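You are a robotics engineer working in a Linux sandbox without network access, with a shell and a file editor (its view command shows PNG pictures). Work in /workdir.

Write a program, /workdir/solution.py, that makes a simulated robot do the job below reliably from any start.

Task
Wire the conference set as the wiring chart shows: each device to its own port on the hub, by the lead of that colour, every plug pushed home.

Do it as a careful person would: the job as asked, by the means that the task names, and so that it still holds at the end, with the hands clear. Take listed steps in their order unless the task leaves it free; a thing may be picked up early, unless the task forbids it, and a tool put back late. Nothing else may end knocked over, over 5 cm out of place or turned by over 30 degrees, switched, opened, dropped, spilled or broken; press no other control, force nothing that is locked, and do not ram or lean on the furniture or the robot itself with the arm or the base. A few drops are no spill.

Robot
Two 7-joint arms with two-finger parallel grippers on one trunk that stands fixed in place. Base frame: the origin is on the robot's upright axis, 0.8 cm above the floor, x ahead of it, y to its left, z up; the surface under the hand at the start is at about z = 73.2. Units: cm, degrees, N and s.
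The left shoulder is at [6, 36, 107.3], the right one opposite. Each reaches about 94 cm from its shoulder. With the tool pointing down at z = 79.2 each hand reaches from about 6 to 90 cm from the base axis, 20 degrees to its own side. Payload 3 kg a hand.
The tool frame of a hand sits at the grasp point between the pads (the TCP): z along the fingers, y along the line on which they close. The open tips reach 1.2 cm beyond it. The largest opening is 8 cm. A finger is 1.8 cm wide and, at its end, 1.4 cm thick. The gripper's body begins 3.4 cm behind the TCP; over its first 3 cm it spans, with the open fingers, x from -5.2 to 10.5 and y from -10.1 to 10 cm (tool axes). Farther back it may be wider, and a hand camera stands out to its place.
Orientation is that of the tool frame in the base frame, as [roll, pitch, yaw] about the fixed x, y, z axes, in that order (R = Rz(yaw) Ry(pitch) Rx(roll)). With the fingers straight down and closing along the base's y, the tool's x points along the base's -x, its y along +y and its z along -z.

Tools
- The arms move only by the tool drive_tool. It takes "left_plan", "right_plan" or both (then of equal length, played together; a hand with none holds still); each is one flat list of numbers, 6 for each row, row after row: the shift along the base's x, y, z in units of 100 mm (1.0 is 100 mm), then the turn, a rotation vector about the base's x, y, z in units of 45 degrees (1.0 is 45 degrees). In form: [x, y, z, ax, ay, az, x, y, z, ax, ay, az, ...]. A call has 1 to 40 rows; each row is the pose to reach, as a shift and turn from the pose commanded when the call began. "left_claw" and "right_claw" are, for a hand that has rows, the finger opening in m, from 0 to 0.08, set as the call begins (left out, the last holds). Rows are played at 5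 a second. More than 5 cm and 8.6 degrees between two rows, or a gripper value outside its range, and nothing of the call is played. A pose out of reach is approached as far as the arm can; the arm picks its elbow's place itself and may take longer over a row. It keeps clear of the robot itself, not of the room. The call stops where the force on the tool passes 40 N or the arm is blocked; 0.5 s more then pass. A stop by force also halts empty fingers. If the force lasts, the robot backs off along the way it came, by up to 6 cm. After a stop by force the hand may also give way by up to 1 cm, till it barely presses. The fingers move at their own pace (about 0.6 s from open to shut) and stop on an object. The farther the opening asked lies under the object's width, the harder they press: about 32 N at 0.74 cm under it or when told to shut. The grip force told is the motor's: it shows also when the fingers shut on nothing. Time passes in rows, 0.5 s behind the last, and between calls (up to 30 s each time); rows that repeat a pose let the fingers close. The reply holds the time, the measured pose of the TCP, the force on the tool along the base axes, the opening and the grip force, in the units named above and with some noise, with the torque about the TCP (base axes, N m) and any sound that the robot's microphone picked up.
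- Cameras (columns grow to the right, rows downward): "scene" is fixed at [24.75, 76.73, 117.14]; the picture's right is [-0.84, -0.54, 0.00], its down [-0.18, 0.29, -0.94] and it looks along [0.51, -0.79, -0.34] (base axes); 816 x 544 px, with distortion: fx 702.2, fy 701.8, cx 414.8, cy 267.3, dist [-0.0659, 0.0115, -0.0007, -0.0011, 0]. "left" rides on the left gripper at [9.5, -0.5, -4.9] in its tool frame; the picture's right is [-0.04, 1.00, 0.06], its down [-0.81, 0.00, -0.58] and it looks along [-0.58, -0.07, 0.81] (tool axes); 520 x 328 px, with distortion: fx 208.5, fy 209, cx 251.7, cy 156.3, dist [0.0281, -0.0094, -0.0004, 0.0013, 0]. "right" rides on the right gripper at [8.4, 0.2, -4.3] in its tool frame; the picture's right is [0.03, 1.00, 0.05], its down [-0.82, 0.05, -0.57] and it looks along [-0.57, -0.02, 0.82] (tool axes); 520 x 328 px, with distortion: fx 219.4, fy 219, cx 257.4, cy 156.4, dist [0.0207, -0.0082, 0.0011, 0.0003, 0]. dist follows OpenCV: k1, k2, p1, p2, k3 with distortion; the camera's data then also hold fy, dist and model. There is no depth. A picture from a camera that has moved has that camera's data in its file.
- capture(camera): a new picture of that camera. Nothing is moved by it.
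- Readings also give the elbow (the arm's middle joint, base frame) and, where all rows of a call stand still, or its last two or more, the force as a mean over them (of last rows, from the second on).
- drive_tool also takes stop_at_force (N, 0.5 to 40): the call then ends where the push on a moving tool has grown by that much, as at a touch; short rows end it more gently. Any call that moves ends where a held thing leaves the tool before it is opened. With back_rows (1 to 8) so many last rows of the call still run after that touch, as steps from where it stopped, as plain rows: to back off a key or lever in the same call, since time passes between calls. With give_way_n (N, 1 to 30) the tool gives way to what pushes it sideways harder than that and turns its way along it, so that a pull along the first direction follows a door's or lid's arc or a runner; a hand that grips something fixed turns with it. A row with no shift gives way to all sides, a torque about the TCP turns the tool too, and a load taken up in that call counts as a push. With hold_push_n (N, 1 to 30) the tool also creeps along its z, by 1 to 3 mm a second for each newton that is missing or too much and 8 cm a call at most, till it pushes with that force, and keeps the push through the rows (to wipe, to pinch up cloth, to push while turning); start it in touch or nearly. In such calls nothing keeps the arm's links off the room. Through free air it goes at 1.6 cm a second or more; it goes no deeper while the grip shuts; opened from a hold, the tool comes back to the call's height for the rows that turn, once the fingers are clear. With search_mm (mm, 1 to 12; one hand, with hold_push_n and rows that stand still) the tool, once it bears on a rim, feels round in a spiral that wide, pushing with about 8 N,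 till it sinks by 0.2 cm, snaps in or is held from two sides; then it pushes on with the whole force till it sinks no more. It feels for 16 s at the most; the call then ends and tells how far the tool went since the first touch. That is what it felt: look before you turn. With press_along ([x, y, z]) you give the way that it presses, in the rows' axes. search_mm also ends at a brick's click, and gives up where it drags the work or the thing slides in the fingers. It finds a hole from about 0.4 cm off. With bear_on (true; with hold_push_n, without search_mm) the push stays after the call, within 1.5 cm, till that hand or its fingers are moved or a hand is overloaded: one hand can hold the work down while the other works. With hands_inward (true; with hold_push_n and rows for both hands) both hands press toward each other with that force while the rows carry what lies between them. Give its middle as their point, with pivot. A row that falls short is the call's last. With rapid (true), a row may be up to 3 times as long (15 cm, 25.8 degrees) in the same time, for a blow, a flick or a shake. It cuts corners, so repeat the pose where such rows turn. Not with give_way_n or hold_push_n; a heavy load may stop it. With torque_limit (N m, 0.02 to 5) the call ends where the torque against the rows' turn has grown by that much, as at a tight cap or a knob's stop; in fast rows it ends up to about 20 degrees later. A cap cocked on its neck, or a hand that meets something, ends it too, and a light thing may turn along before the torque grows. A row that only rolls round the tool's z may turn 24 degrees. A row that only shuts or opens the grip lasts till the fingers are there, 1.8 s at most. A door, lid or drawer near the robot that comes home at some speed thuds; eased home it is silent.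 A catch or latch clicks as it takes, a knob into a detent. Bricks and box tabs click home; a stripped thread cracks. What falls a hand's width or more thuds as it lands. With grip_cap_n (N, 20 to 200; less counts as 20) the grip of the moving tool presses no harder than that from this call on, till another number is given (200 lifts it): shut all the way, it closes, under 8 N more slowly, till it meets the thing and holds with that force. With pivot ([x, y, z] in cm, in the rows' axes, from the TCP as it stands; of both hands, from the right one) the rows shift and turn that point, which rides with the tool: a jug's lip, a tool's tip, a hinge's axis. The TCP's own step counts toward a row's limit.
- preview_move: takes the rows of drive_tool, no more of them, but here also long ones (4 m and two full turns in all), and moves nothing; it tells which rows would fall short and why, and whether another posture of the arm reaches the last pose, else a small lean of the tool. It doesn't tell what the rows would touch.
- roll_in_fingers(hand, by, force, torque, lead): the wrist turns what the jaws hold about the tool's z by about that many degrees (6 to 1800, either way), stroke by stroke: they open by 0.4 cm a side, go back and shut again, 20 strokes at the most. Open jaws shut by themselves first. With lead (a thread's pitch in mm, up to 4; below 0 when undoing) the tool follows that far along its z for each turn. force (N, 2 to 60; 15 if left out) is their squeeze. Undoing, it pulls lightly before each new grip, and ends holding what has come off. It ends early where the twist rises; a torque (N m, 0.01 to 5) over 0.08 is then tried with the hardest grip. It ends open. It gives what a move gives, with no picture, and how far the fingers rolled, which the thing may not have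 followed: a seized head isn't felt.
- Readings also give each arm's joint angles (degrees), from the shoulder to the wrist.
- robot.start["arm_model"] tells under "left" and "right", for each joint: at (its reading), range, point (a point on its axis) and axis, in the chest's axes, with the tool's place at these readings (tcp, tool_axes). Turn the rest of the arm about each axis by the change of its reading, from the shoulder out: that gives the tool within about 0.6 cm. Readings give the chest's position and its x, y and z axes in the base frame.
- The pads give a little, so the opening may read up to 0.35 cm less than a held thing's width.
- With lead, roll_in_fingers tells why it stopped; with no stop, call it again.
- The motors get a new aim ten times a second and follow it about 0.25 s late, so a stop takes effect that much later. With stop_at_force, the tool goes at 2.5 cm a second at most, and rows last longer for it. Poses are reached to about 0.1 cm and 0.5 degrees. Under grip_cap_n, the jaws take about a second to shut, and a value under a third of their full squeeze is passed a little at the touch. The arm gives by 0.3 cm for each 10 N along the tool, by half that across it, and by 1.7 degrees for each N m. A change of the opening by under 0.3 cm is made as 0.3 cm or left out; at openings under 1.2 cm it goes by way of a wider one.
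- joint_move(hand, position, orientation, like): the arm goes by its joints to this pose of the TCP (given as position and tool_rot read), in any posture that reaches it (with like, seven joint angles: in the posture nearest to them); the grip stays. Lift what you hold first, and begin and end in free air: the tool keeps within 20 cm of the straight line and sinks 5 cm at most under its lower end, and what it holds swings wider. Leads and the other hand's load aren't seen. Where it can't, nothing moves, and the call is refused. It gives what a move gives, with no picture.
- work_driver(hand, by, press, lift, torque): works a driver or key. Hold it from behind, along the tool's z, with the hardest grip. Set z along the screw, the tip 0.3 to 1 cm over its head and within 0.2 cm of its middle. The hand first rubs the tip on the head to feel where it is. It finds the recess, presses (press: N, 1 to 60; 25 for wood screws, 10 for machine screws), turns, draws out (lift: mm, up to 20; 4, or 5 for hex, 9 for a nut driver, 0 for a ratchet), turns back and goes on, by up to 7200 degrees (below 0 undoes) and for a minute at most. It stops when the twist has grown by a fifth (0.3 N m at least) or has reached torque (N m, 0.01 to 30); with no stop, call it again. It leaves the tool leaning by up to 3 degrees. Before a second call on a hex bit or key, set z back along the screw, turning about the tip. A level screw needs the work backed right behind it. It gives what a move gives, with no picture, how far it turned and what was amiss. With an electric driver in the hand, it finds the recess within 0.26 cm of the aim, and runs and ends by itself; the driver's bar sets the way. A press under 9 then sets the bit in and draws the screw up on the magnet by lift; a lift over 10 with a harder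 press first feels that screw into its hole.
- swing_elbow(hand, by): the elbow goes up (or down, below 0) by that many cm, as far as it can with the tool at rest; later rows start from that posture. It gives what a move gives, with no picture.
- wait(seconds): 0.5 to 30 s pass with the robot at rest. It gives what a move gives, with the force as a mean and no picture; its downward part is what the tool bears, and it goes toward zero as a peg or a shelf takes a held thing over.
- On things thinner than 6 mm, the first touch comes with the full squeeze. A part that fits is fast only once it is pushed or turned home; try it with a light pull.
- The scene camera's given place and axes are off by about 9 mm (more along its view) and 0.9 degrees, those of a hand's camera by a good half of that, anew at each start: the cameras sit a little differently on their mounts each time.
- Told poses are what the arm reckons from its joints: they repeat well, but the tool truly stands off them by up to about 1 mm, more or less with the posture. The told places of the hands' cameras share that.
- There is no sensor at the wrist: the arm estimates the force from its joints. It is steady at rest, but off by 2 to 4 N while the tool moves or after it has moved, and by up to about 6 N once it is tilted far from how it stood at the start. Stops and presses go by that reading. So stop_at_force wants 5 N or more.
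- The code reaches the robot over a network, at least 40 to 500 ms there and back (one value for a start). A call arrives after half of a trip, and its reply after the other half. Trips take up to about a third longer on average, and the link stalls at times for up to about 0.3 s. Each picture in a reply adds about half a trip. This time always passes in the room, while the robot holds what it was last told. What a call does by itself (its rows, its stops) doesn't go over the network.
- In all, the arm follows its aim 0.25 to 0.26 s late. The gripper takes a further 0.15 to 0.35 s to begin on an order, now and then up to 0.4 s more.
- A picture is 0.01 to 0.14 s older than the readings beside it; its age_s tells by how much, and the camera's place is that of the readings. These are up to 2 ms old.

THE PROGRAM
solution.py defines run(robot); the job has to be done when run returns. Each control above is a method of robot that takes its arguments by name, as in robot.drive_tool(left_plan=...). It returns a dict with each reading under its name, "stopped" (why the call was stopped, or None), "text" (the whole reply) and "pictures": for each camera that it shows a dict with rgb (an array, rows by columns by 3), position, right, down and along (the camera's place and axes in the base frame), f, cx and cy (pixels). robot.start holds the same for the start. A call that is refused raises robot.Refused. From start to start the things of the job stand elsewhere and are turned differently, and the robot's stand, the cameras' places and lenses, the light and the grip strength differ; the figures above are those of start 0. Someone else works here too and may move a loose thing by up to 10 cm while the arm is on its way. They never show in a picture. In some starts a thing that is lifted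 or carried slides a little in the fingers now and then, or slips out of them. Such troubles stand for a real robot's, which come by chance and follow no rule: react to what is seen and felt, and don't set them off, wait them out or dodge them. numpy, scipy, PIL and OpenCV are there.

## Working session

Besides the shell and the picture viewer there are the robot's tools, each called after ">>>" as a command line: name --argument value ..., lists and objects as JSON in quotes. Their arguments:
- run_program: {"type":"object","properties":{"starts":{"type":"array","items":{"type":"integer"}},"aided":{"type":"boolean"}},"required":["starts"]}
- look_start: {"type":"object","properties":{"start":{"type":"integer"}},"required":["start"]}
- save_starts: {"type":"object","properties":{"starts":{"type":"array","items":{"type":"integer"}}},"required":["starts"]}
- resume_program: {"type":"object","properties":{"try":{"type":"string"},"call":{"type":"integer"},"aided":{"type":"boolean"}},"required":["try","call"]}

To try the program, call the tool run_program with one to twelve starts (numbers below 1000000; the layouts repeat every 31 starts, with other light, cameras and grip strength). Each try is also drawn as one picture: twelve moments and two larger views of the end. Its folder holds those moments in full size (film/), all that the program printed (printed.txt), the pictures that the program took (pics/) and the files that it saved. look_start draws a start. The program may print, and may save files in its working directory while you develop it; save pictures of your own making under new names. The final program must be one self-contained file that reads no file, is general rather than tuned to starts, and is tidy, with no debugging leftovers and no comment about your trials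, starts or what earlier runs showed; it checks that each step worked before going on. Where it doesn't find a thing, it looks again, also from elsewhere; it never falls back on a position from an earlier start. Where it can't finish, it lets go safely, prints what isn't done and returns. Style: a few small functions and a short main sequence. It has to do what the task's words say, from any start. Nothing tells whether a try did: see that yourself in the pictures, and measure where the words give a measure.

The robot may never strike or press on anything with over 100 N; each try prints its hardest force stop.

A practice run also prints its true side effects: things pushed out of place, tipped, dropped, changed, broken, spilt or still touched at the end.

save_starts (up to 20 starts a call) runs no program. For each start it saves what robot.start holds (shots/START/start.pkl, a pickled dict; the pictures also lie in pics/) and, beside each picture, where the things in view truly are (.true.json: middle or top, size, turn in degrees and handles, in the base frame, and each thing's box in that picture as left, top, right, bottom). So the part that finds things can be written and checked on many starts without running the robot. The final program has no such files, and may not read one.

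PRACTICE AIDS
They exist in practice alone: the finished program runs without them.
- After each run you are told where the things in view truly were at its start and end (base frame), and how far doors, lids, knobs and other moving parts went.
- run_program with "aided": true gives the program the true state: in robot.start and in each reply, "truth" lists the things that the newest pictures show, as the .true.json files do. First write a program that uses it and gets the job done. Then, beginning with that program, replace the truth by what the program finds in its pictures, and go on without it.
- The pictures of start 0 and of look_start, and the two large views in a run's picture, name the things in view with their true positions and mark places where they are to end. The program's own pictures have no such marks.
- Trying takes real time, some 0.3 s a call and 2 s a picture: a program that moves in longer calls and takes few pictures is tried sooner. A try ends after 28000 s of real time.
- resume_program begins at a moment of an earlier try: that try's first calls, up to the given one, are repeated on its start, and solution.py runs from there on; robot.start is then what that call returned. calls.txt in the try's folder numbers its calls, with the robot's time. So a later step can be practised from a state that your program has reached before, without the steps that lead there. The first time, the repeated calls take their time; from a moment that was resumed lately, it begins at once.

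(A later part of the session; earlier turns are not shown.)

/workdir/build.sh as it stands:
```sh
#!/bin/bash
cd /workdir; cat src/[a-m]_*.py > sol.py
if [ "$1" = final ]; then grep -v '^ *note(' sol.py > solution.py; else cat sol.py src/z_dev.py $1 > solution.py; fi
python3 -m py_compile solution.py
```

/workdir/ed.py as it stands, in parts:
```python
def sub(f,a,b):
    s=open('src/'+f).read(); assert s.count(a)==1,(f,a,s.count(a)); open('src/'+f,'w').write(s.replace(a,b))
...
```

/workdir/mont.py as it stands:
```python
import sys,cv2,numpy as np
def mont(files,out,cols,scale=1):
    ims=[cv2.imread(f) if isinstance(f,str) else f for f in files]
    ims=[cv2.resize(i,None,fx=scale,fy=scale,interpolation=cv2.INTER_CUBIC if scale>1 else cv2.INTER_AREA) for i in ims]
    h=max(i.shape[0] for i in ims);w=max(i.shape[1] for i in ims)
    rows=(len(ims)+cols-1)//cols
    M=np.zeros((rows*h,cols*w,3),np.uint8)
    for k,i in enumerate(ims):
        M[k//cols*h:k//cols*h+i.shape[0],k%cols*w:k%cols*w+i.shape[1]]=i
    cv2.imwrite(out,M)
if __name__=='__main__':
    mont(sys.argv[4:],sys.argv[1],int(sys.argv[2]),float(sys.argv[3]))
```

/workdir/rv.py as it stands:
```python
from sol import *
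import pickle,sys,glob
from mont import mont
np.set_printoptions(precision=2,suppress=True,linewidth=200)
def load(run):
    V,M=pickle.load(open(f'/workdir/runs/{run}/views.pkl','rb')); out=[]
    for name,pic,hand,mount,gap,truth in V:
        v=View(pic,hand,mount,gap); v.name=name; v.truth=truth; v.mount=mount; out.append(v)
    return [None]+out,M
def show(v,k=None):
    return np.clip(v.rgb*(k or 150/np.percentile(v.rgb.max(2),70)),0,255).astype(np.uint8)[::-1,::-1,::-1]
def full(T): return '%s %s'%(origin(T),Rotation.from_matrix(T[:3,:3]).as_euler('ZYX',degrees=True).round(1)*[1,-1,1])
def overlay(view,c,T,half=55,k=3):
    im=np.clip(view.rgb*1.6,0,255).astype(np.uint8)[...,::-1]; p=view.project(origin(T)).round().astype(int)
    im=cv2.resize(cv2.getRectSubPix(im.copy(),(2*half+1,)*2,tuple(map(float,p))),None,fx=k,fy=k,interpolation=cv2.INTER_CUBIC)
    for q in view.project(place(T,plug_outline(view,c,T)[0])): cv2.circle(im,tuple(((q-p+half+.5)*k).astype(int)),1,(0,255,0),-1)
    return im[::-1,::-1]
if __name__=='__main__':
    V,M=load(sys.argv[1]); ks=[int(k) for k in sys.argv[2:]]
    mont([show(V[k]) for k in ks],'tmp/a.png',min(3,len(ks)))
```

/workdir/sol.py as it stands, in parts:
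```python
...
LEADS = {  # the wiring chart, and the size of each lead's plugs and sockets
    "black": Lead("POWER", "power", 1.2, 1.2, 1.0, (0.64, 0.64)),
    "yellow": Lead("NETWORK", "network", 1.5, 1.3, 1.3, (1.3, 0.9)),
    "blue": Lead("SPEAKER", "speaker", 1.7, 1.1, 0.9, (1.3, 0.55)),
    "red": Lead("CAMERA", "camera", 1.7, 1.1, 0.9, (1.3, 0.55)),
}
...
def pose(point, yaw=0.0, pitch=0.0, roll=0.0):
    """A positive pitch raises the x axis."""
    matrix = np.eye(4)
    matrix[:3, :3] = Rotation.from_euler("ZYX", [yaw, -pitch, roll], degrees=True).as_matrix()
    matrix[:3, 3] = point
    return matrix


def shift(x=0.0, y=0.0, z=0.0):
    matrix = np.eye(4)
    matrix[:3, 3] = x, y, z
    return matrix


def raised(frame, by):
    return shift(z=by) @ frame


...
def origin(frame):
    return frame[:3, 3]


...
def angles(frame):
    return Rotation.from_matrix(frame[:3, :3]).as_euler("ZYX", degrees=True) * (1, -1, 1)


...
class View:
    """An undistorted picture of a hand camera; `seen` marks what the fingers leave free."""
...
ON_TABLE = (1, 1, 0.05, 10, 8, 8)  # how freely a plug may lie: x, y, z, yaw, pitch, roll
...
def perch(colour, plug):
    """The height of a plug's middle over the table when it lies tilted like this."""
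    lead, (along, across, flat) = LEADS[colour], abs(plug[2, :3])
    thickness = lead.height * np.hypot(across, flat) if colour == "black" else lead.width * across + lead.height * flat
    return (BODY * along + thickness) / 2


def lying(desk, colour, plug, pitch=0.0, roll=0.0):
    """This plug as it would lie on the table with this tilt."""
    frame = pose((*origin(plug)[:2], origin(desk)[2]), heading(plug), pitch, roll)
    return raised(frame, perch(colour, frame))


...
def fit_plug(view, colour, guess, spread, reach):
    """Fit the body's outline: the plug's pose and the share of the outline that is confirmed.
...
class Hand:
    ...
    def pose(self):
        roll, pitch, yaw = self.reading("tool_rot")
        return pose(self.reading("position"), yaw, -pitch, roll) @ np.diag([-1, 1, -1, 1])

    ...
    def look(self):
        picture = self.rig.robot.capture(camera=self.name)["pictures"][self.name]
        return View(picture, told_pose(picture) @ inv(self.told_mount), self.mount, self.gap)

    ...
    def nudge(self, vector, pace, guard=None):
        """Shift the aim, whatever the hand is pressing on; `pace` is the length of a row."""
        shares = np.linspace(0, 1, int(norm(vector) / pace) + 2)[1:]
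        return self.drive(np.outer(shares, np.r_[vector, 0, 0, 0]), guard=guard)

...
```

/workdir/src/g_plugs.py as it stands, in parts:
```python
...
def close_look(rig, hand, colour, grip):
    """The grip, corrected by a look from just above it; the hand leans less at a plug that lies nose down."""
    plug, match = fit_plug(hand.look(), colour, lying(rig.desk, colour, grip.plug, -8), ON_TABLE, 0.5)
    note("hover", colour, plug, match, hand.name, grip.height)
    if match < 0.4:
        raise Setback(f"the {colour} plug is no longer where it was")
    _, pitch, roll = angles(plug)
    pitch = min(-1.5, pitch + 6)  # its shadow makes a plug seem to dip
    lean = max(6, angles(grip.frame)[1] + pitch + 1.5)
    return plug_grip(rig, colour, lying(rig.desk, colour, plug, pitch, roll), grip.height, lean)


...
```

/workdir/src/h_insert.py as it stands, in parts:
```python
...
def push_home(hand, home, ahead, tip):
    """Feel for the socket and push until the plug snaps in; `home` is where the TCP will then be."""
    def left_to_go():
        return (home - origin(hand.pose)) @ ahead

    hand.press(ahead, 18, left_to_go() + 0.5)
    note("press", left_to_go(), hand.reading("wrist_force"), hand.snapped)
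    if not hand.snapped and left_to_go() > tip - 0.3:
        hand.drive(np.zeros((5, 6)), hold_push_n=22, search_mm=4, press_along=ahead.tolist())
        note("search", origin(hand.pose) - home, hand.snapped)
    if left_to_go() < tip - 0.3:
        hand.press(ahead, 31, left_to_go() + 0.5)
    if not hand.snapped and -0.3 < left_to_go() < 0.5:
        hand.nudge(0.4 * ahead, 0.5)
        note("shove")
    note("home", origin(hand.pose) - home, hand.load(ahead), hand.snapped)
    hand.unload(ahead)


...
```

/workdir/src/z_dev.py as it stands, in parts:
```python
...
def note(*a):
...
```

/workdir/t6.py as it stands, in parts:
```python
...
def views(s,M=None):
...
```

```bash
cd /workdir && cat c6.py; cat sm.sh; cat ed.py; cat mkres.py
```

```text
from rv import *
import re
H=[]
for run in sys.argv[1:]:
    V,M=pickle.load(open(f'runs/{run}/views.pkl','rb')); L=open(f'runs/{run}/log.txt').read().split('\n'); out=run+':'
    for i,l in enumerate(L):
        w=l.split()
        if len(w)>3 and w[2]=='hover':
            k=int(w[1][1:]); c=w[3]; name,pic,hand,mount,gap,truth=V[k-1]
            ts=[t for t in truth if 'plug' in t['name'] and c in t['name']]
            t=min(ts,key=lambda t:norm(np.array(t['centre'])-origin(hand)))
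            prev=[x.split()[2] for x in L[:i] if x.split()[2] in('hoist','fetch','loose')][-1]
            g=[x.split()[3] for x in L[i:i+4] if x and x.split()[2]=='grip']
            kind={'hoist':'H','fetch':'F','loose':'I'}[prev]
            out+=' %s%s%s:%d/%.1f/%s'%(kind,c[:3],t['name'][-1] if 0 else '',90-t['tilt'],np.diff(t['foot_top_z'])[0]-LEADS[c].height,g[0] if g else '')
            H.append((run,k,c,V[k-1],t,float(g[0]) if g else 0))
    print(out)
    if '39' in run: print([(t['name'],t['centre'],t['tilt'],t['yaw']) for v in V[-4:] for t in v[5] if 'plug' in t['name'] and ('blue' in t['name'] or 'yellow' in t['name'])][:4])
pickle.dump(H,open('tmp/hover.pkl','wb'))
#!/bin/bash
# short log: sm.sh run [from to]
awk -v a=${2:-0} -v b=${3:-99999} '$1>=a && $1<=b' runs/$1/log.txt | grep -Ev " (seated|map|box|push|${SKIP:-XXX}) " | python3 -c "
import sys,re
for l in sys.stdin:
    l=l.strip(); w=l.split(); t=w[2] if len(w)>2 else ''
    if t=='hover':
        m=re.findall(r'<(.*?)>',l); e=re.split(r'[ |]',m[1]) if len(m)>1 else ['']*6; p=re.split(r'[ |]',m[0])
        print('   %s hov p%s m%s E(%s %s %s p%s)'%(w[1],p[4],l.split('>')[1].split()[0],e[0],e[1],e[2],e[4]),end=''); continue
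    if t=='grip': print(' gap',w[3],end=''); continue
    if t=='port': print(' port',w[3],end=''); continue
    if t in('press','home','search','shove','stuck'): print(' '+re.sub(r' +',' ',' '.join(w[2:4] if t=='press' else w[2:])).replace('False','F').replace('True','T'),end=''); continue
    l=re.sub(r'\(the readings.*one|; the commanded pose.*one|\(1 is at the shoulder\)','',l)
    if t in('hoist','fetch'): l=re.sub(r'<(\S+) (\S+) \S+\|(\S+) .*?>',lambda m:'[%.0f %.0f] %.0f'%tuple(map(float,m.groups())),l)
    print('\n'+re.sub(r'\[ +','[',re.sub(r' +',' ',l))[:${W:-175}],end='')
print()"
def sub(f,a,b):
    s=open('src/'+f).read(); assert s.count(a)==1,(f,a,s.count(a)); open('src/'+f,'w').write(s.replace(a,b))
def between(f,a,b,new):
    s=open('src/'+f).read(); i=s.index(a); j=s.index(b,i) if b else len(s); open('src/'+f,'w').write(s[:i]+new+s[j:])
# mkres.py run viewnumber 'code'  -> x6.py
import pickle,sys,base64
from sol import *
V,M=pickle.load(open(f'/workdir/runs/{sys.argv[1]}/views.pkl','rb')); n=int(sys.argv[2])
m=[m for m in M if m[0]<=n][-1]
st=dict(desk=m[2].tolist(),boxes={k:v.tolist() for k,v in m[3].items()},plugged={p:True for p in m[4]},
  mount={v[0]:v[3].tolist() for v in V[:n]},told={v[0]:(inv(v[2])@told_pose(v[1])).tolist() for v in V[:n]})
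open('x6.py','w').write(f'''
ST={st!r}
def _x(robot):
    robot.start['pictures']={{n:robot.capture(camera=n)['pictures'][n] for n in SIDES}}
    rig=Rig(robot); rig.desk=np.array(ST['desk']); rig.boxes={{k:np.array(v) for k,v in ST['boxes'].items()}}; rig.plugged=ST['plugged']
    for h in rig.hands: h.mount=np.array(ST['mount'][h.name]); h.told_mount=np.array(ST['told'][h.name])
    {sys.argv[3]}
    for h in rig.hands: h.rest()
    report(rig)
run=dev_run(_x)
''')
```

```bash
cd /workdir && python3 c6.py 021_start39 017_start31 017_start33 017_start35 017_start36 017_start37 017_start38 018_start39 018_start41 018_start43 018_start48 018_start52 018_start61 2>&1 | cut -c1-420; ls c*.py; cat c7.py 2>/dev/null | head -40
```

```text
021_start39: Ired:25/1.9/1.70 Ired:27/2.2/1.70 Ired:34/2.5/1.70 Ired:44/3.1/1.70
[('yellow plug', [81.3, 21.1, 76.9], 90, -82.0), ('yellow plug', [78.3, 39.5, 76.9], 91, -80.0), ('blue plug', [82.0, 15.7, 76.9], 92, -81.0), ('blue plug', [84.7, -1.4, 76.9], 92, -80.0)]
017_start31: Hred:0/0.0/1.63 Hbla:0/0.0/1.08 Ibla:0/0.1/1.08 Ibla:0/0.3/1.08 Hred:0/0.0/1.63 Hyel:0/-0.0/1.43 Hyel:5/0.5/1.43 Iyel:0/-0.0/1.43 Iyel:6/0.6/1.43 Hred:6/0.5/1.63 Hred:10/0.9/1.63 Iblu:0/0.0/1.63 Iblu:0/0.0/1.63 Hred:16/1.4/1.65 Hred:18/1.5/1.65 Hred:21/1.7/1.65 Hred:23/1.8/1.69 Hred:24/1.9/1.69 Ired:8/0.7/1.63 Ired:10/0.8/1.63
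017_start33: Hred:0/-0.0/1.61 Ibla:0/0.1/1.08 Ibla:0/0.1/1.08 Hred:7/0.7/1.65 Hred:10/0.9/1.65 Hred:0/-0.0/1.61 Hyel:0/-0.0/1.44 Hyel:3/0.3/1.44 Iyel:0/-0.0/1.44 Iyel:0/0.1/1.44 Hred:7/0.6/1.65 Hblu:0/-0.0/1.61 Iblu:0/-0.0/1.61 Iblu:2/0.2/1.61 Iblu:2/0.2/1.61 Hred:16/1.3/1.65 Hred:18/1.5/1.65 Hred:22/1.8/1.71 Hred:22/1.8/1.71 Hred:25/1.9/1.65 Fred:9/0.7/1.65 Ired:13/1.0/1.65 Fred:15/1.2/1.65 Ired:22/1.7/1.65 Ired:23/
017_start35: Hred:0/0.0/1.61 Hbla:0/0.0/1.07 Ibla:0/0.0/1.07 Ibla:0/0.3/1.09 Hyel:3/0.2/1.43 Iyel:0/-0.0/1.43 Iyel:3/0.2/1.43 Hred:5/0.4/1.61 Hblu:0/0.0/1.61 Hblu:0/0.0/1.61 Hblu:0/0.0/1.61 Hblu:7/0.6/1.61 Hred:0/0.0/1.61 Ired:7/0.6/1.61 Ired:4/0.3/1.61 Hblu:15/1.2/1.64 Iblu:0/0.0/1.61 Fblu:6/0.6/1.61 Iblu:14/1.2/1.61
017_start36: Hred:0/-0.0/1.62 Hbla:0/0.0/1.09 Ibla:0/0.0/1.09 Ibla:0/0.3/1.09 Hyel:4/0.4/1.42 Hyel:7/0.7/1.44 Hyel:13/1.2/1.44 Hyel:14/1.3/1.44 Fyel:2/0.2/1.42 Iyel:3/0.3/1.42 Iyel:0/0.3/1.46 Hred:4/0.3/1.63 Hblu:0/-0.0/1.62 Hblu:6/0.5/1.63 Hblu:11/0.9/1.63 Hblu:15/1.3/1.63 Hblu:18/1.4/1.63 Fblu:0/-0.0/1.62 Iblu:0/-0.0/1.62 Fblu:8/0.7/1.63 Fblu:15/1.3/1.63 Fblu:15/1.3/1.63 Fblu:15/1.3/1.63 Iblu:16/1.3/1.63 Hred:8/0.7
Traceback (most recent call last):
  File "/workdir/c6.py", line 5, in <module>
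    V,M=pickle.load(open(f'runs/{run}/views.pkl','rb')); L=open(f'runs/{run}/log.txt').read().split('\n'); out=run+':'
                    ~~~~^^^^^^^^^^^^^^^^^^^^^^^^^^^^^^
FileNotFoundError: [Errno 2] No such file or directory: 'runs/017_start37/views.pkl'
c1.py
c10.py
c2.py
c3.py
c4.py
c5.py
c6.py
c7.py
c8.py
c9.py
from rv import *
H=pickle.load(open('tmp/hover.pkl','rb')); rng=np.random.default_rng(0)
def ang(T): return Rotation.from_matrix(T[:3,:3]).as_euler('ZYX',degrees=True)*[1,-1,1]
for spread,starts in (((1,1,0.05,10,8,8),(0,)),((1,1,0.05,10,8,8),(-8,)),((1,1,0.05,10,8,8),(-2,-16)),((1,1,0.05,10,5,5),(-2,-16))):
  R=[]
  for run,k,c,(name,pic,hand,mount,gap,_),t,g in H:
    if '36' in run and name=='right': continue
    v=View(pic,hand,mount,gap); table={'31':73.2,'33':None}.get(0,None)
    table=pickle.load(open('tmp/tab.pkl','rb'))[run] if 0 else origin(hand)[2]-6.5-1.45
    if table>t['foot_top_z'][0]+0.45 and 90-t['tilt']<10: table-=0.5
    p=90-t['tilt']; T=pose(t['centre'],t['yaw']+90,-p)@shift((1-LEADS[c].tip)/2)
    xy=origin(T)[:2]+rng.normal(0,.15,2); fits=[]
    for p0 in starts:
        G=pose((*xy,table),t['yaw']+90+rng.normal(0,2),p0); G=raised(G,perch(c,G))
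        fits.append(fit_plug(v,c,G,spread,0.5))
    f,m=max(fits,key=lambda f:f[1])
    R.append((list(LEADS).index(c),p,-ang(f)[1],ang(f)[2],*origin(inv(T)@f),m,g,k))
  R=np.array(R); print(spread,starts)
  for ci in range(4):
    for lo,hi in ((-1,2),(2,12),(12,40)):
        r=R[(R[:,0]==ci)&(R[:,1]>lo)&(R[:,1]<=hi)]
        if len(r): print('  ',list(LEADS)[ci][:3],hi,len(r),'dp %.1f+-%.1f roll %.1f'%((r[:,2]-r[:,1]).mean(),(r[:,2]-r[:,1]).std(),r[:,3].std()),r[:,4:7].mean(0),r[:,4:7].std(0),'m%.2f'%r[:,7].mean())
  print([(int(r[9]),round(r[3]),r[8]) for r in R if r[8]>1.68 or abs(r[3])>8])
```

```bash
cd /workdir && ./build.sh && python3 c6.py 021_start39 017_start31 017_start33 017_start35 017_start38 018_start39 018_start41 018_start43 018_start48 018_start52 018_start61 2>&1 | grep "^018" | cut -c1-420
cat > c11.py <<'E'
from rv import *
H=pickle.load(open('tmp/hover.pkl','rb')); rng=np.random.default_rng(0)
tabs={run:pickle.load(open(f'runs/{run}/views.pkl','rb'))[1][0][2][2,3] for run in {h[0] for h in H}}
for spread,starts in (((1,1,0.05,10,8,8),(-8,)),((1,1,0.05,10,8,8),(-8,-30)),((1,1,0.05,10,8,8),(-8,-25,-42)),((1,1,0.05,10,15,8),(-8,-30))):
  R=[]
  for run,k,c,(name,pic,hand,mount,gap,_),t,g in H:
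    v=View(pic,hand,mount,gap); table=tabs[run]
    p=90-t['tilt']; T=pose(t['centre'],t['yaw']+90,-p)@shift((1-LEADS[c].tip)/2)
    xy=origin(T)[:2]+rng.normal(0,.15,2); fits=[]
    for p0 in starts:
        G=pose((*xy,table),t['yaw']+90+rng.normal(0,2),p0); G=raised(G,perch(c,G))
        fits.append(fit_plug(v,c,G,spread,0.5))
    f,m=max(fits,key=lambda f:f[1])
    R.append((list(LEADS).index(c),p,-angles(f)[1],angles(f)[2],*origin(inv(T)@f),m,g,k,origin(T)[2]-table-perch(c,T)))
    if p>20: print('    ',run,c,p,[(round(-angles(f)[1]),round(m,2)) for f,m in fits],'zerr %.2f'%R[-1][-1])
  R=np.array(R); print(spread,starts)
  for ci in range(4):
    for lo,hi in ((-1,2),(2,12),(12,50)):
        r=R[(R[:,0]==ci)&(R[:,1]>lo)&(R[:,1]<=hi)]
        if len(r): print('  ',list(LEADS)[ci][:3],hi,len(r),'dp %.1f+-%.1f roll %.1f'%((r[:,2]-r[:,1]).mean(),(r[:,2]-r[:,1]).std(),r[:,3].std()),r[:,4:7].mean(0),r[:,4:7].std(0),'m%.2f'%r[:,7].mean())
E
python3 c11.py 2>&1 | sed 's/np.float64//g' | cut -c1-150
```

```text
018_start39: Hred:0/-0.0/1.63 Hbla:0/0.0/1.09 Ibla:0/0.0/1.09 Ibla:0/0.1/1.09 Hyel:0/-0.0/1.43 Fyel:2/0.4/1.43 Iyel:0/-0.0/1.43 Iyel:0/-0.0/1.43 Hred:3/0.3/1.63 Fblu:0/-0.0/1.63 Iblu:0/-0.0/1.63 Iblu:0/-0.0/1.63 Hred:0/-0.0/1.63 Hred:0/-0.0/1.63 Ired:0/-0.0/1.63
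018_start41: Hred:2/0.1/1.61 Ibla:0/0.0/1.06 Ibla:0/0.0/1.08 Hyel:0/-0.0/1.43 Hyel:0/-0.0/1.43 Iyel:0/-0.0/1.44 Iyel:0/-0.0/1.43 Hred:0/-0.0/1.61 Fblu:0/-0.0/1.61 Iblu:0/-0.0/1.61 Iblu:0/-0.0/1.61 Hred:3/0.3/1.61 Ired:1/-0.0/1.61 Ired:0/-0.0/1.61
018_start43: Hred:7/0.7/1.62 Ibla:0/0.0/1.04 Ibla:0/0.0/1.04 Hyel:1/0.1/1.40 Hyel:0/-0.0/1.40 Iyel:0/-0.0/1.40 Iyel:0/-0.0/1.40 Hred:0/0.0/1.58 Fblu:0/0.0/1.62 Iblu:0/0.0/1.58 Iblu:0/0.0/1.58 Hred:0/0.0/1.58 Ired:3/0.2/1.58 Ired:0/0.0/1.58
018_start48: Hred:0/-0.0/1.63 Hred:0/-0.0/1.60 Hbla:0/0.4/1.06 Hbla:0/0.0/1.06 Hbla:-5/1.0/1.10 Ibla:0/0.2/1.10 Ibla:-2/0.6/1.06 Hyel:0/-0.0/1.44
018_start52: Hred:0/-0.0/1.62 Hred:0/-0.0/1.62 Hbla:0/0.0/1.09 Ibla:0/0.0/1.09 Ibla:0/0.0/1.09 Hyel:5/0.4/1.43 Iyel:0/-0.0/1.43 Iyel:0/-0.0/1.43 Hred:0/-0.0/1.62 Iblu:0/-0.0/1.62 Iblu:0/-0.0/1.62 Hred:0/-0.0/1.62 Fred:0/-0.0/1.62 Ired:0/-0.0/1.62 Fred:0/-0.0/1.62 Ired:0/-0.0/1.62
018_start61: Hred:0/-0.0/1.62 Ibla:0/-0.0/1.06 Ibla:0/-0.0/1.06 Hyel:0/-0.0/1.43 Hyel:8/0.7/1.40 Iyel:0/-0.0/1.43 Iyel:0/-0.0/1.43 Hred:0/-0.0/1.62 Iblu:0/-0.0/1.62 Iblu:0/-0.0/1.62 Hred:0/-0.0/1.62 Fred:0/-0.0/1.62 Ired:0/-0.0/1.62 Fred:0/-0.0/1.62 Ired:1/-0.0/1.62
     021_start39 red 25 [(27, (0.93))] zerr 0.03
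     021_start39 red 27 [(9, (0.69))] zerr 0.09
     021_start39 red 34 [(13, (0.65))] zerr 0.16
     021_start39 red 44 [(7, (0.49))] zerr 0.31
     017_start31 red 21 [(23, (0.96))] zerr -0.04
     017_start31 red 23 [(26, (0.98))] zerr 0.02
     017_start31 red 24 [(26, (0.98))] zerr -0.00
     017_start33 red 22 [(25, (0.87))] zerr -0.01
     017_start33 red 22 [(24, (0.93))] zerr -0.01
     017_start33 red 25 [(27, (0.93))] zerr 0.03
     017_start33 red 22 [(24, (0.93))] zerr -0.01
     017_start33 red 23 [(27, (0.94))] zerr 0.07
     017_start38 red 22 [(26, (0.85))] zerr -0.00
     017_start38 red 25 [(27, (0.93))] zerr -0.06
     017_start38 red 22 [(25, (0.91))] zerr -0.00
(1, 1, 0.05, 10, 8, 8) (-8,)
   bla 2 26 dp -0.8+-1.1 roll 8.4 [ 0.1  -0.01  0.02] [0.07 0.05 0.06] m0.92
   yel 2 26 dp 6.1+-2.0 roll 1.7 [-0.04 -0.01  0.14] [0.12 0.05 0.1 ] m0.94
   yel 12 11 dp 5.1+-1.5 roll 1.8 [-0.02 -0.03  0.08] [0.11 0.06 0.07] m0.94
   blu 2 25 dp 2.7+-2.1 roll 1.2 [0.01 0.   0.05] [0.15 0.05 0.07] m0.91
   blu 12 5 dp -5.0+-1.6 roll 0.3 [ 0.09  0.   -0.14] [0.24 0.03 0.11] m0.82
   blu 50 4 dp -12.4+-13.1 roll 0.7 [ 0.03 -0.02 -0.1 ] [0.19 0.05 0.15] m0.86
   red 2 36 dp 3.9+-3.0 roll 0.6 [-0.03 -0.01  0.1 ] [0.11 0.06 0.06] m0.91
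   red 12 20 dp 1.4+-3.8 roll 1.4 [ 0.05 -0.03  0.  ] [0.15 0.05 0.09] m0.88
   red 50 23 dp -1.2+-9.9 roll 0.9 [ 0.08  0.01 -0.04] [0.16 0.06 0.2 ] m0.88
     021_start39 red 25 [(3, (0.72)), (28, (0.94))] zerr 0.03
     021_start39 red 27 [(5, (0.67)), (31, (0.94))] zerr 0.09
     021_start39 red 34 [(13, (0.65)), (36, (0.92))] zerr 0.16
     021_start39 red 44 [(5, (0.49)), (40, (0.88))] zerr 0.31
     017_start31 red 21 [(23, (0.96)), (24, (0.95))] zerr -0.04
     017_start31 red 23 [(26, (0.98)), (26, (0.97))] zerr 0.02
     017_start31 red 24 [(26, (0.98)), (27, (0.97))] zerr -0.00
     017_start33 red 22 [(25, (0.87)), (26, (0.89))] zerr -0.01
     017_start33 red 22 [(24, (0.93)), (25, (0.94))] zerr -0.01
     017_start33 red 25 [(27, (0.91)), (28, (0.93))] zerr 0.03
     017_start33 red 22 [(24, (0.93)), (25, (0.94))] zerr -0.01
     017_start33 red 23 [(27, (0.96)), (27, (0.95))] zerr 0.07
     017_start38 red 22 [(26, (0.85)), (26, (0.84))] zerr -0.00
     017_start38 red 25 [(27, (0.92)), (27, (0.84))] zerr -0.06
     017_start38 red 22 [(25, (0.91)), (26, (0.91))] zerr -0.00
(1, 1, 0.05, 10, 8, 8) (-8, -30)
   bla 2 26 dp 1.2+-5.0 roll 8.1 [ 0.09 -0.01  0.06] [0.07 0.06 0.09] m0.93
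   yel 2 26 dp 7.3+-4.4 roll 1.8 [-0.05 -0.01  0.17] [0.11 0.05 0.14] m0.94
   yel 12 11 dp 9.0+-8.9 roll 1.9 [-0.01 -0.03  0.16] [0.12 0.07 0.19] m0.94
   blu 2 25 dp 2.9+-2.7 roll 0.5 [0.01 0.   0.06] [0.15 0.05 0.07] m0.91
   blu 12 5 dp -0.8+-4.8 roll 0.2 [-0.04 -0.   -0.07] [0.13 0.03 0.16] m0.88
   blu 50 4 dp -9.8+-12.5 roll 0.7 [ 0.   -0.01 -0.13] [0.16 0.06 0.22] m0.88
   red 2 36 dp 4.2+-3.1 roll 0.5 [-0.05 -0.01  0.11] [0.16 0.05 0.06] m0.91
   red 12 20 dp 4.2+-2.4 roll 1.2 [-0.03 -0.03  0.06] [0.12 0.05 0.07] m0.91
   red 50 23 dp 2.4+-1.6 roll 0.7 [0.06 0.01 0.03] [0.13 0.06 0.03] m0.92
     021_start39 red 25 [(3, (0.66)), (28, (0.95)), (29, (0.94))] zerr 0.03
     021_start39 red 27 [(5, (0.65)), (30, (0.94)), (31, (0.94))] zerr 0.09
     021_start39 red 34 [(13, (0.65)), (36, (0.92)), (36, (0.93))] zerr 0.16
     021_start39 red 44 [(6, (0.5)), (39, (0.86)), (40, (0.88))] zerr 0.31
     017_start31 red 21 [(23, (0.96)), (23, (0.95)), (24, (0.96))] zerr -0.04
     017_start31 red 23 [(26, (0.97)), (26, (0.97)), (26, (0.96))] zerr 0.02
     017_start31 red 24 [(26, (0.98)), (27, (0.97)), (27, (0.97))] zerr -0.00
     017_start33 red 22 [(25, (0.87)), (26, (0.87)), (26, (0.87))] zerr -0.01
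     017_start33 red 22 [(24, (0.93)), (25, (0.93)), (25, (0.94))] zerr -0.01
     017_start33 red 25 [(27, (0.93)), (28, (0.93)), (28, (0.93))] zerr 0.03
     017_start33 red 22 [(24, (0.94)), (24, (0.94)), (25, (0.94))] zerr -0.01
     017_start33 red 23 [(27, (0.96)), (27, (0.95)), (28, (0.94))] zerr 0.07
     017_start38 red 22 [(26, (0.85)), (26, (0.84)), (41, (0.53))] zerr -0.00
     017_start38 red 25 [(27, (0.84)), (27, (0.93)), (40, (0.55))] zerr -0.06
     017_start38 red 22 [(25, (0.91)), (25, (0.91)), (26, (0.91))] zerr -0.00
(1, 1, 0.05, 10, 8, 8) (-8, -25, -42)
   bla 2 26 dp -0.1+-1.8 roll 8.1 [ 0.1  -0.    0.02] [0.07 0.05 0.06] m0.93
   yel 2 26 dp 8.7+-5.9 roll 2.0 [-0.06 -0.01  0.2 ] [0.12 0.05 0.16] m0.94
   yel 12 11 dp 11.6+-11.0 roll 2.5 [ 0.   -0.04  0.21] [0.12 0.07 0.25] m0.95
   blu 2 25 dp 3.6+-2.4 roll 0.5 [-0.01  0.    0.07] [0.14 0.05 0.07] m0.92
   blu 12 5 dp -2.1+-4.2 roll 0.4 [ 0.01 -0.   -0.1 ] [0.19 0.03 0.14] m0.86
   blu 50 4 dp -10.1+-12.4 roll 0.3 [ 0.02 -0.01 -0.14] [0.16 0.05 0.23] m0.89
   red 2 36 dp 4.6+-3.2 roll 0.6 [-0.06 -0.01  0.12] [0.16 0.06 0.06] m0.91
   red 12 20 dp 4.6+-1.3 roll 1.5 [-0.06 -0.03  0.07] [0.1  0.05 0.05] m0.92
   red 50 23 dp 2.5+-1.5 roll 0.7 [0.06 0.01 0.03] [0.14 0.06 0.03] m0.92
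     021_start39 red 25 [(28, (0.95)), (28, (0.94))] zerr 0.03
     021_start39 red 27 [(30, (0.94)), (31, (0.94))] zerr 0.09
     021_start39 red 34 [(18, (0.67)), (36, (0.93))] zerr 0.16
     021_start39 red 44 [(29, (0.67)), (40, (0.88))] zerr 0.31
     017_start31 red 21 [(23, (0.96)), (23, (0.95))] zerr -0.04
     017_start31 red 23 [(26, (0.97)), (26, (0.97))] zerr 0.02
     017_start31 red 24 [(27, (0.97)), (27, (0.97))] zerr -0.00
     017_start33 red 22 [(25, (0.87)), (26, (0.87))] zerr -0.01
     017_start33 red 22 [(24, (0.93)), (25, (0.93))] zerr -0.01
     017_start33 red 25 [(28, (0.94)), (28, (0.93))] zerr 0.03
     017_start33 red 22 [(24, (0.94)), (25, (0.94))] zerr -0.01
     017_start33 red 23 [(27, (0.95)), (27, (0.95))] zerr 0.07
     017_start38 red 22 [(26, (0.84)), (26, (0.84))] zerr -0.00
     017_start38 red 25 [(27, (0.92)), (27, (0.93))] zerr -0.06
     017_start38 red 22 [(25, (0.91)), (25, (0.91))] zerr -0.00
(1, 1, 0.05, 10, 15, 8) (-8, -30)
   bla 2 26 dp -0.9+-1.5 roll 7.6 [ 0.09 -0.01  0.03] [0.09 0.05 0.05] m0.92
   yel 2 26 dp 9.1+-7.4 roll 2.1 [-0.05 -0.02  0.21] [0.12 0.05 0.19] m0.94
   yel 12 11 dp 7.2+-4.9 roll 1.6 [-0.03 -0.03  0.12] [0.11 0.06 0.12] m0.94
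   blu 2 25 dp 2.3+-2.7 roll 0.6 [0.02 0.01 0.05] [0.14 0.05 0.06] m0.92
   blu 12 5 dp -4.0+-3.2 roll 0.2 [ 0.06 -0.   -0.13] [0.24 0.03 0.13] m0.85
   blu 50 4 dp -15.1+-16.4 roll 0.4 [ 0.02 -0.02 -0.02] [0.16 0.05 0.06] m0.92
   red 2 36 dp 3.0+-5.9 roll 1.0 [-0.03 -0.01  0.12] [0.11 0.06 0.11] m0.92
   red 12 20 dp 2.0+-3.9 roll 1.1 [ 0.03 -0.02  0.01] [0.15 0.05 0.09] m0.89
   red 50 23 dp 2.5+-1.6 roll 0.7 [0.06 0.01 0.03] [0.13 0.06 0.03] m0.92
```

```bash
cd /workdir && cp -r src src_v3 && python3 - <<'E'
from ed import *
sub('h_insert.py','''    if not hand.snapped and -0.3 < left_to_go() < 0.5:
        hand.nudge(0.4 * ahead, 0.5)
        note("shove")
''','')
sub('g_plugs.py','''    plug, match = fit_plug(hand.look(), colour, lying(rig.desk, colour, grip.plug, -8), ON_TABLE, 0.5)
''','''    view = hand.look()
    flat, steep = (fit_plug(view, colour, lying(rig.desk, colour, grip.plug, -dip), ON_TABLE, 0.5) for dip in (8, 30))
    plug, match = steep if steep[1] > flat[1] + 0.15 else flat
''')
sub('g_plugs.py','''    lean = max(6, angles(grip.frame)[1] + pitch + 1.5)
''','''    lean = min(max(6, angles(grip.frame)[1] + pitch + 1.5), 27 + pitch)
''')
E
./build.sh x6.py
```

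```text
(no output)
```

>>> resume_program --try "018_start39" --call 709 --aided true

```text
start 39: the program ran to its end; ended at 1549 s after 91 calls; force stops 0; side effects: none; picture: runs/022_start39/film.png
truly, at the start (base frame, cm): yellow lead middle [79.0, -7.7, 73.8]; yellow plug middle [73.3, 9.1, 74.2], turned 12.0 degrees; yellow plug middle [80.7, -25.4, 74.2], turned -168.0 degrees; black lead middle [71.2, 49.9, 73.8]; black plug middle [76.8, 66.6, 74.1], turned -9.0 degrees; black plug middle [71.1, 32.1, 74.1], turned 171.0 degrees; red lead middle [71.4, 41.8, 73.9]; red plug middle [64.5, 58.6, 74.1], turned 11.0 degrees; red plug middle [70.8, 24.3, 74.1], turned -169.0 degrees; blue lead middle [70.1, -5.9, 73.8]; blue plug middle [65.2, 11.0, 74.1], turned 9.0 degrees; blue plug middle [70.9, -23.4, 74.1], turned -171.0 degrees; network box middle [84.5, 40.4, 76.6], turned -73.0 degrees
truly, at the end (base frame, cm): yellow lead middle [71.0, 29.1, 75.2]; yellow plug middle [81.3, 21.1, 76.9], turned -82.0 degrees; yellow plug middle [78.3, 39.5, 76.9], turned -80.0 degrees; black lead middle [70.4, 38.6, 75.3]; black plug middle [76.0, 53.0, 76.9], turned -82.0 degrees; black plug middle [80.2, 26.4, 76.9], turned -83.0 degrees; red lead middle [76.7, -3.4, 75.3]; red plug middle [86.8, -14.1, 77.0], turned -81.0 degrees; red plug middle [82.9, 10.3, 76.9], turned -80.0 degrees; blue lead middle [74.2, 5.6, 75.0]; blue plug middle [82.0, 15.7, 76.9], turned -81.0 degrees; blue plug middle [84.7, -1.4, 76.9], turned -80.0 degrees; power unit middle [82.9, 54.1, 76.6], turned -81.0 degrees; network box middle [85.1, 40.7, 76.6], turned -81.0 degrees
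```

```bash
cd /workdir && SKIP="loose" ./sm.sh 022_start39; ./build.sh
```

```text
1379 #4 loose
1402 #9 loose
1402 #9 haul red <1.59 -12.24 1.30|5.5 8.0 -0.0> right gap 0.27
1456 #13 fetch red [15 -26] -57 to [13 -30] -57 right 1.30 [7. 0.] gap 0.31   #18 hov p-27.7 m0.96 E(-0.01 -0.01 -0.00 p-2.7) gap 1.67 port camera press 0.08 home [-0.09 0.03 -0.01] 9.85 T
```

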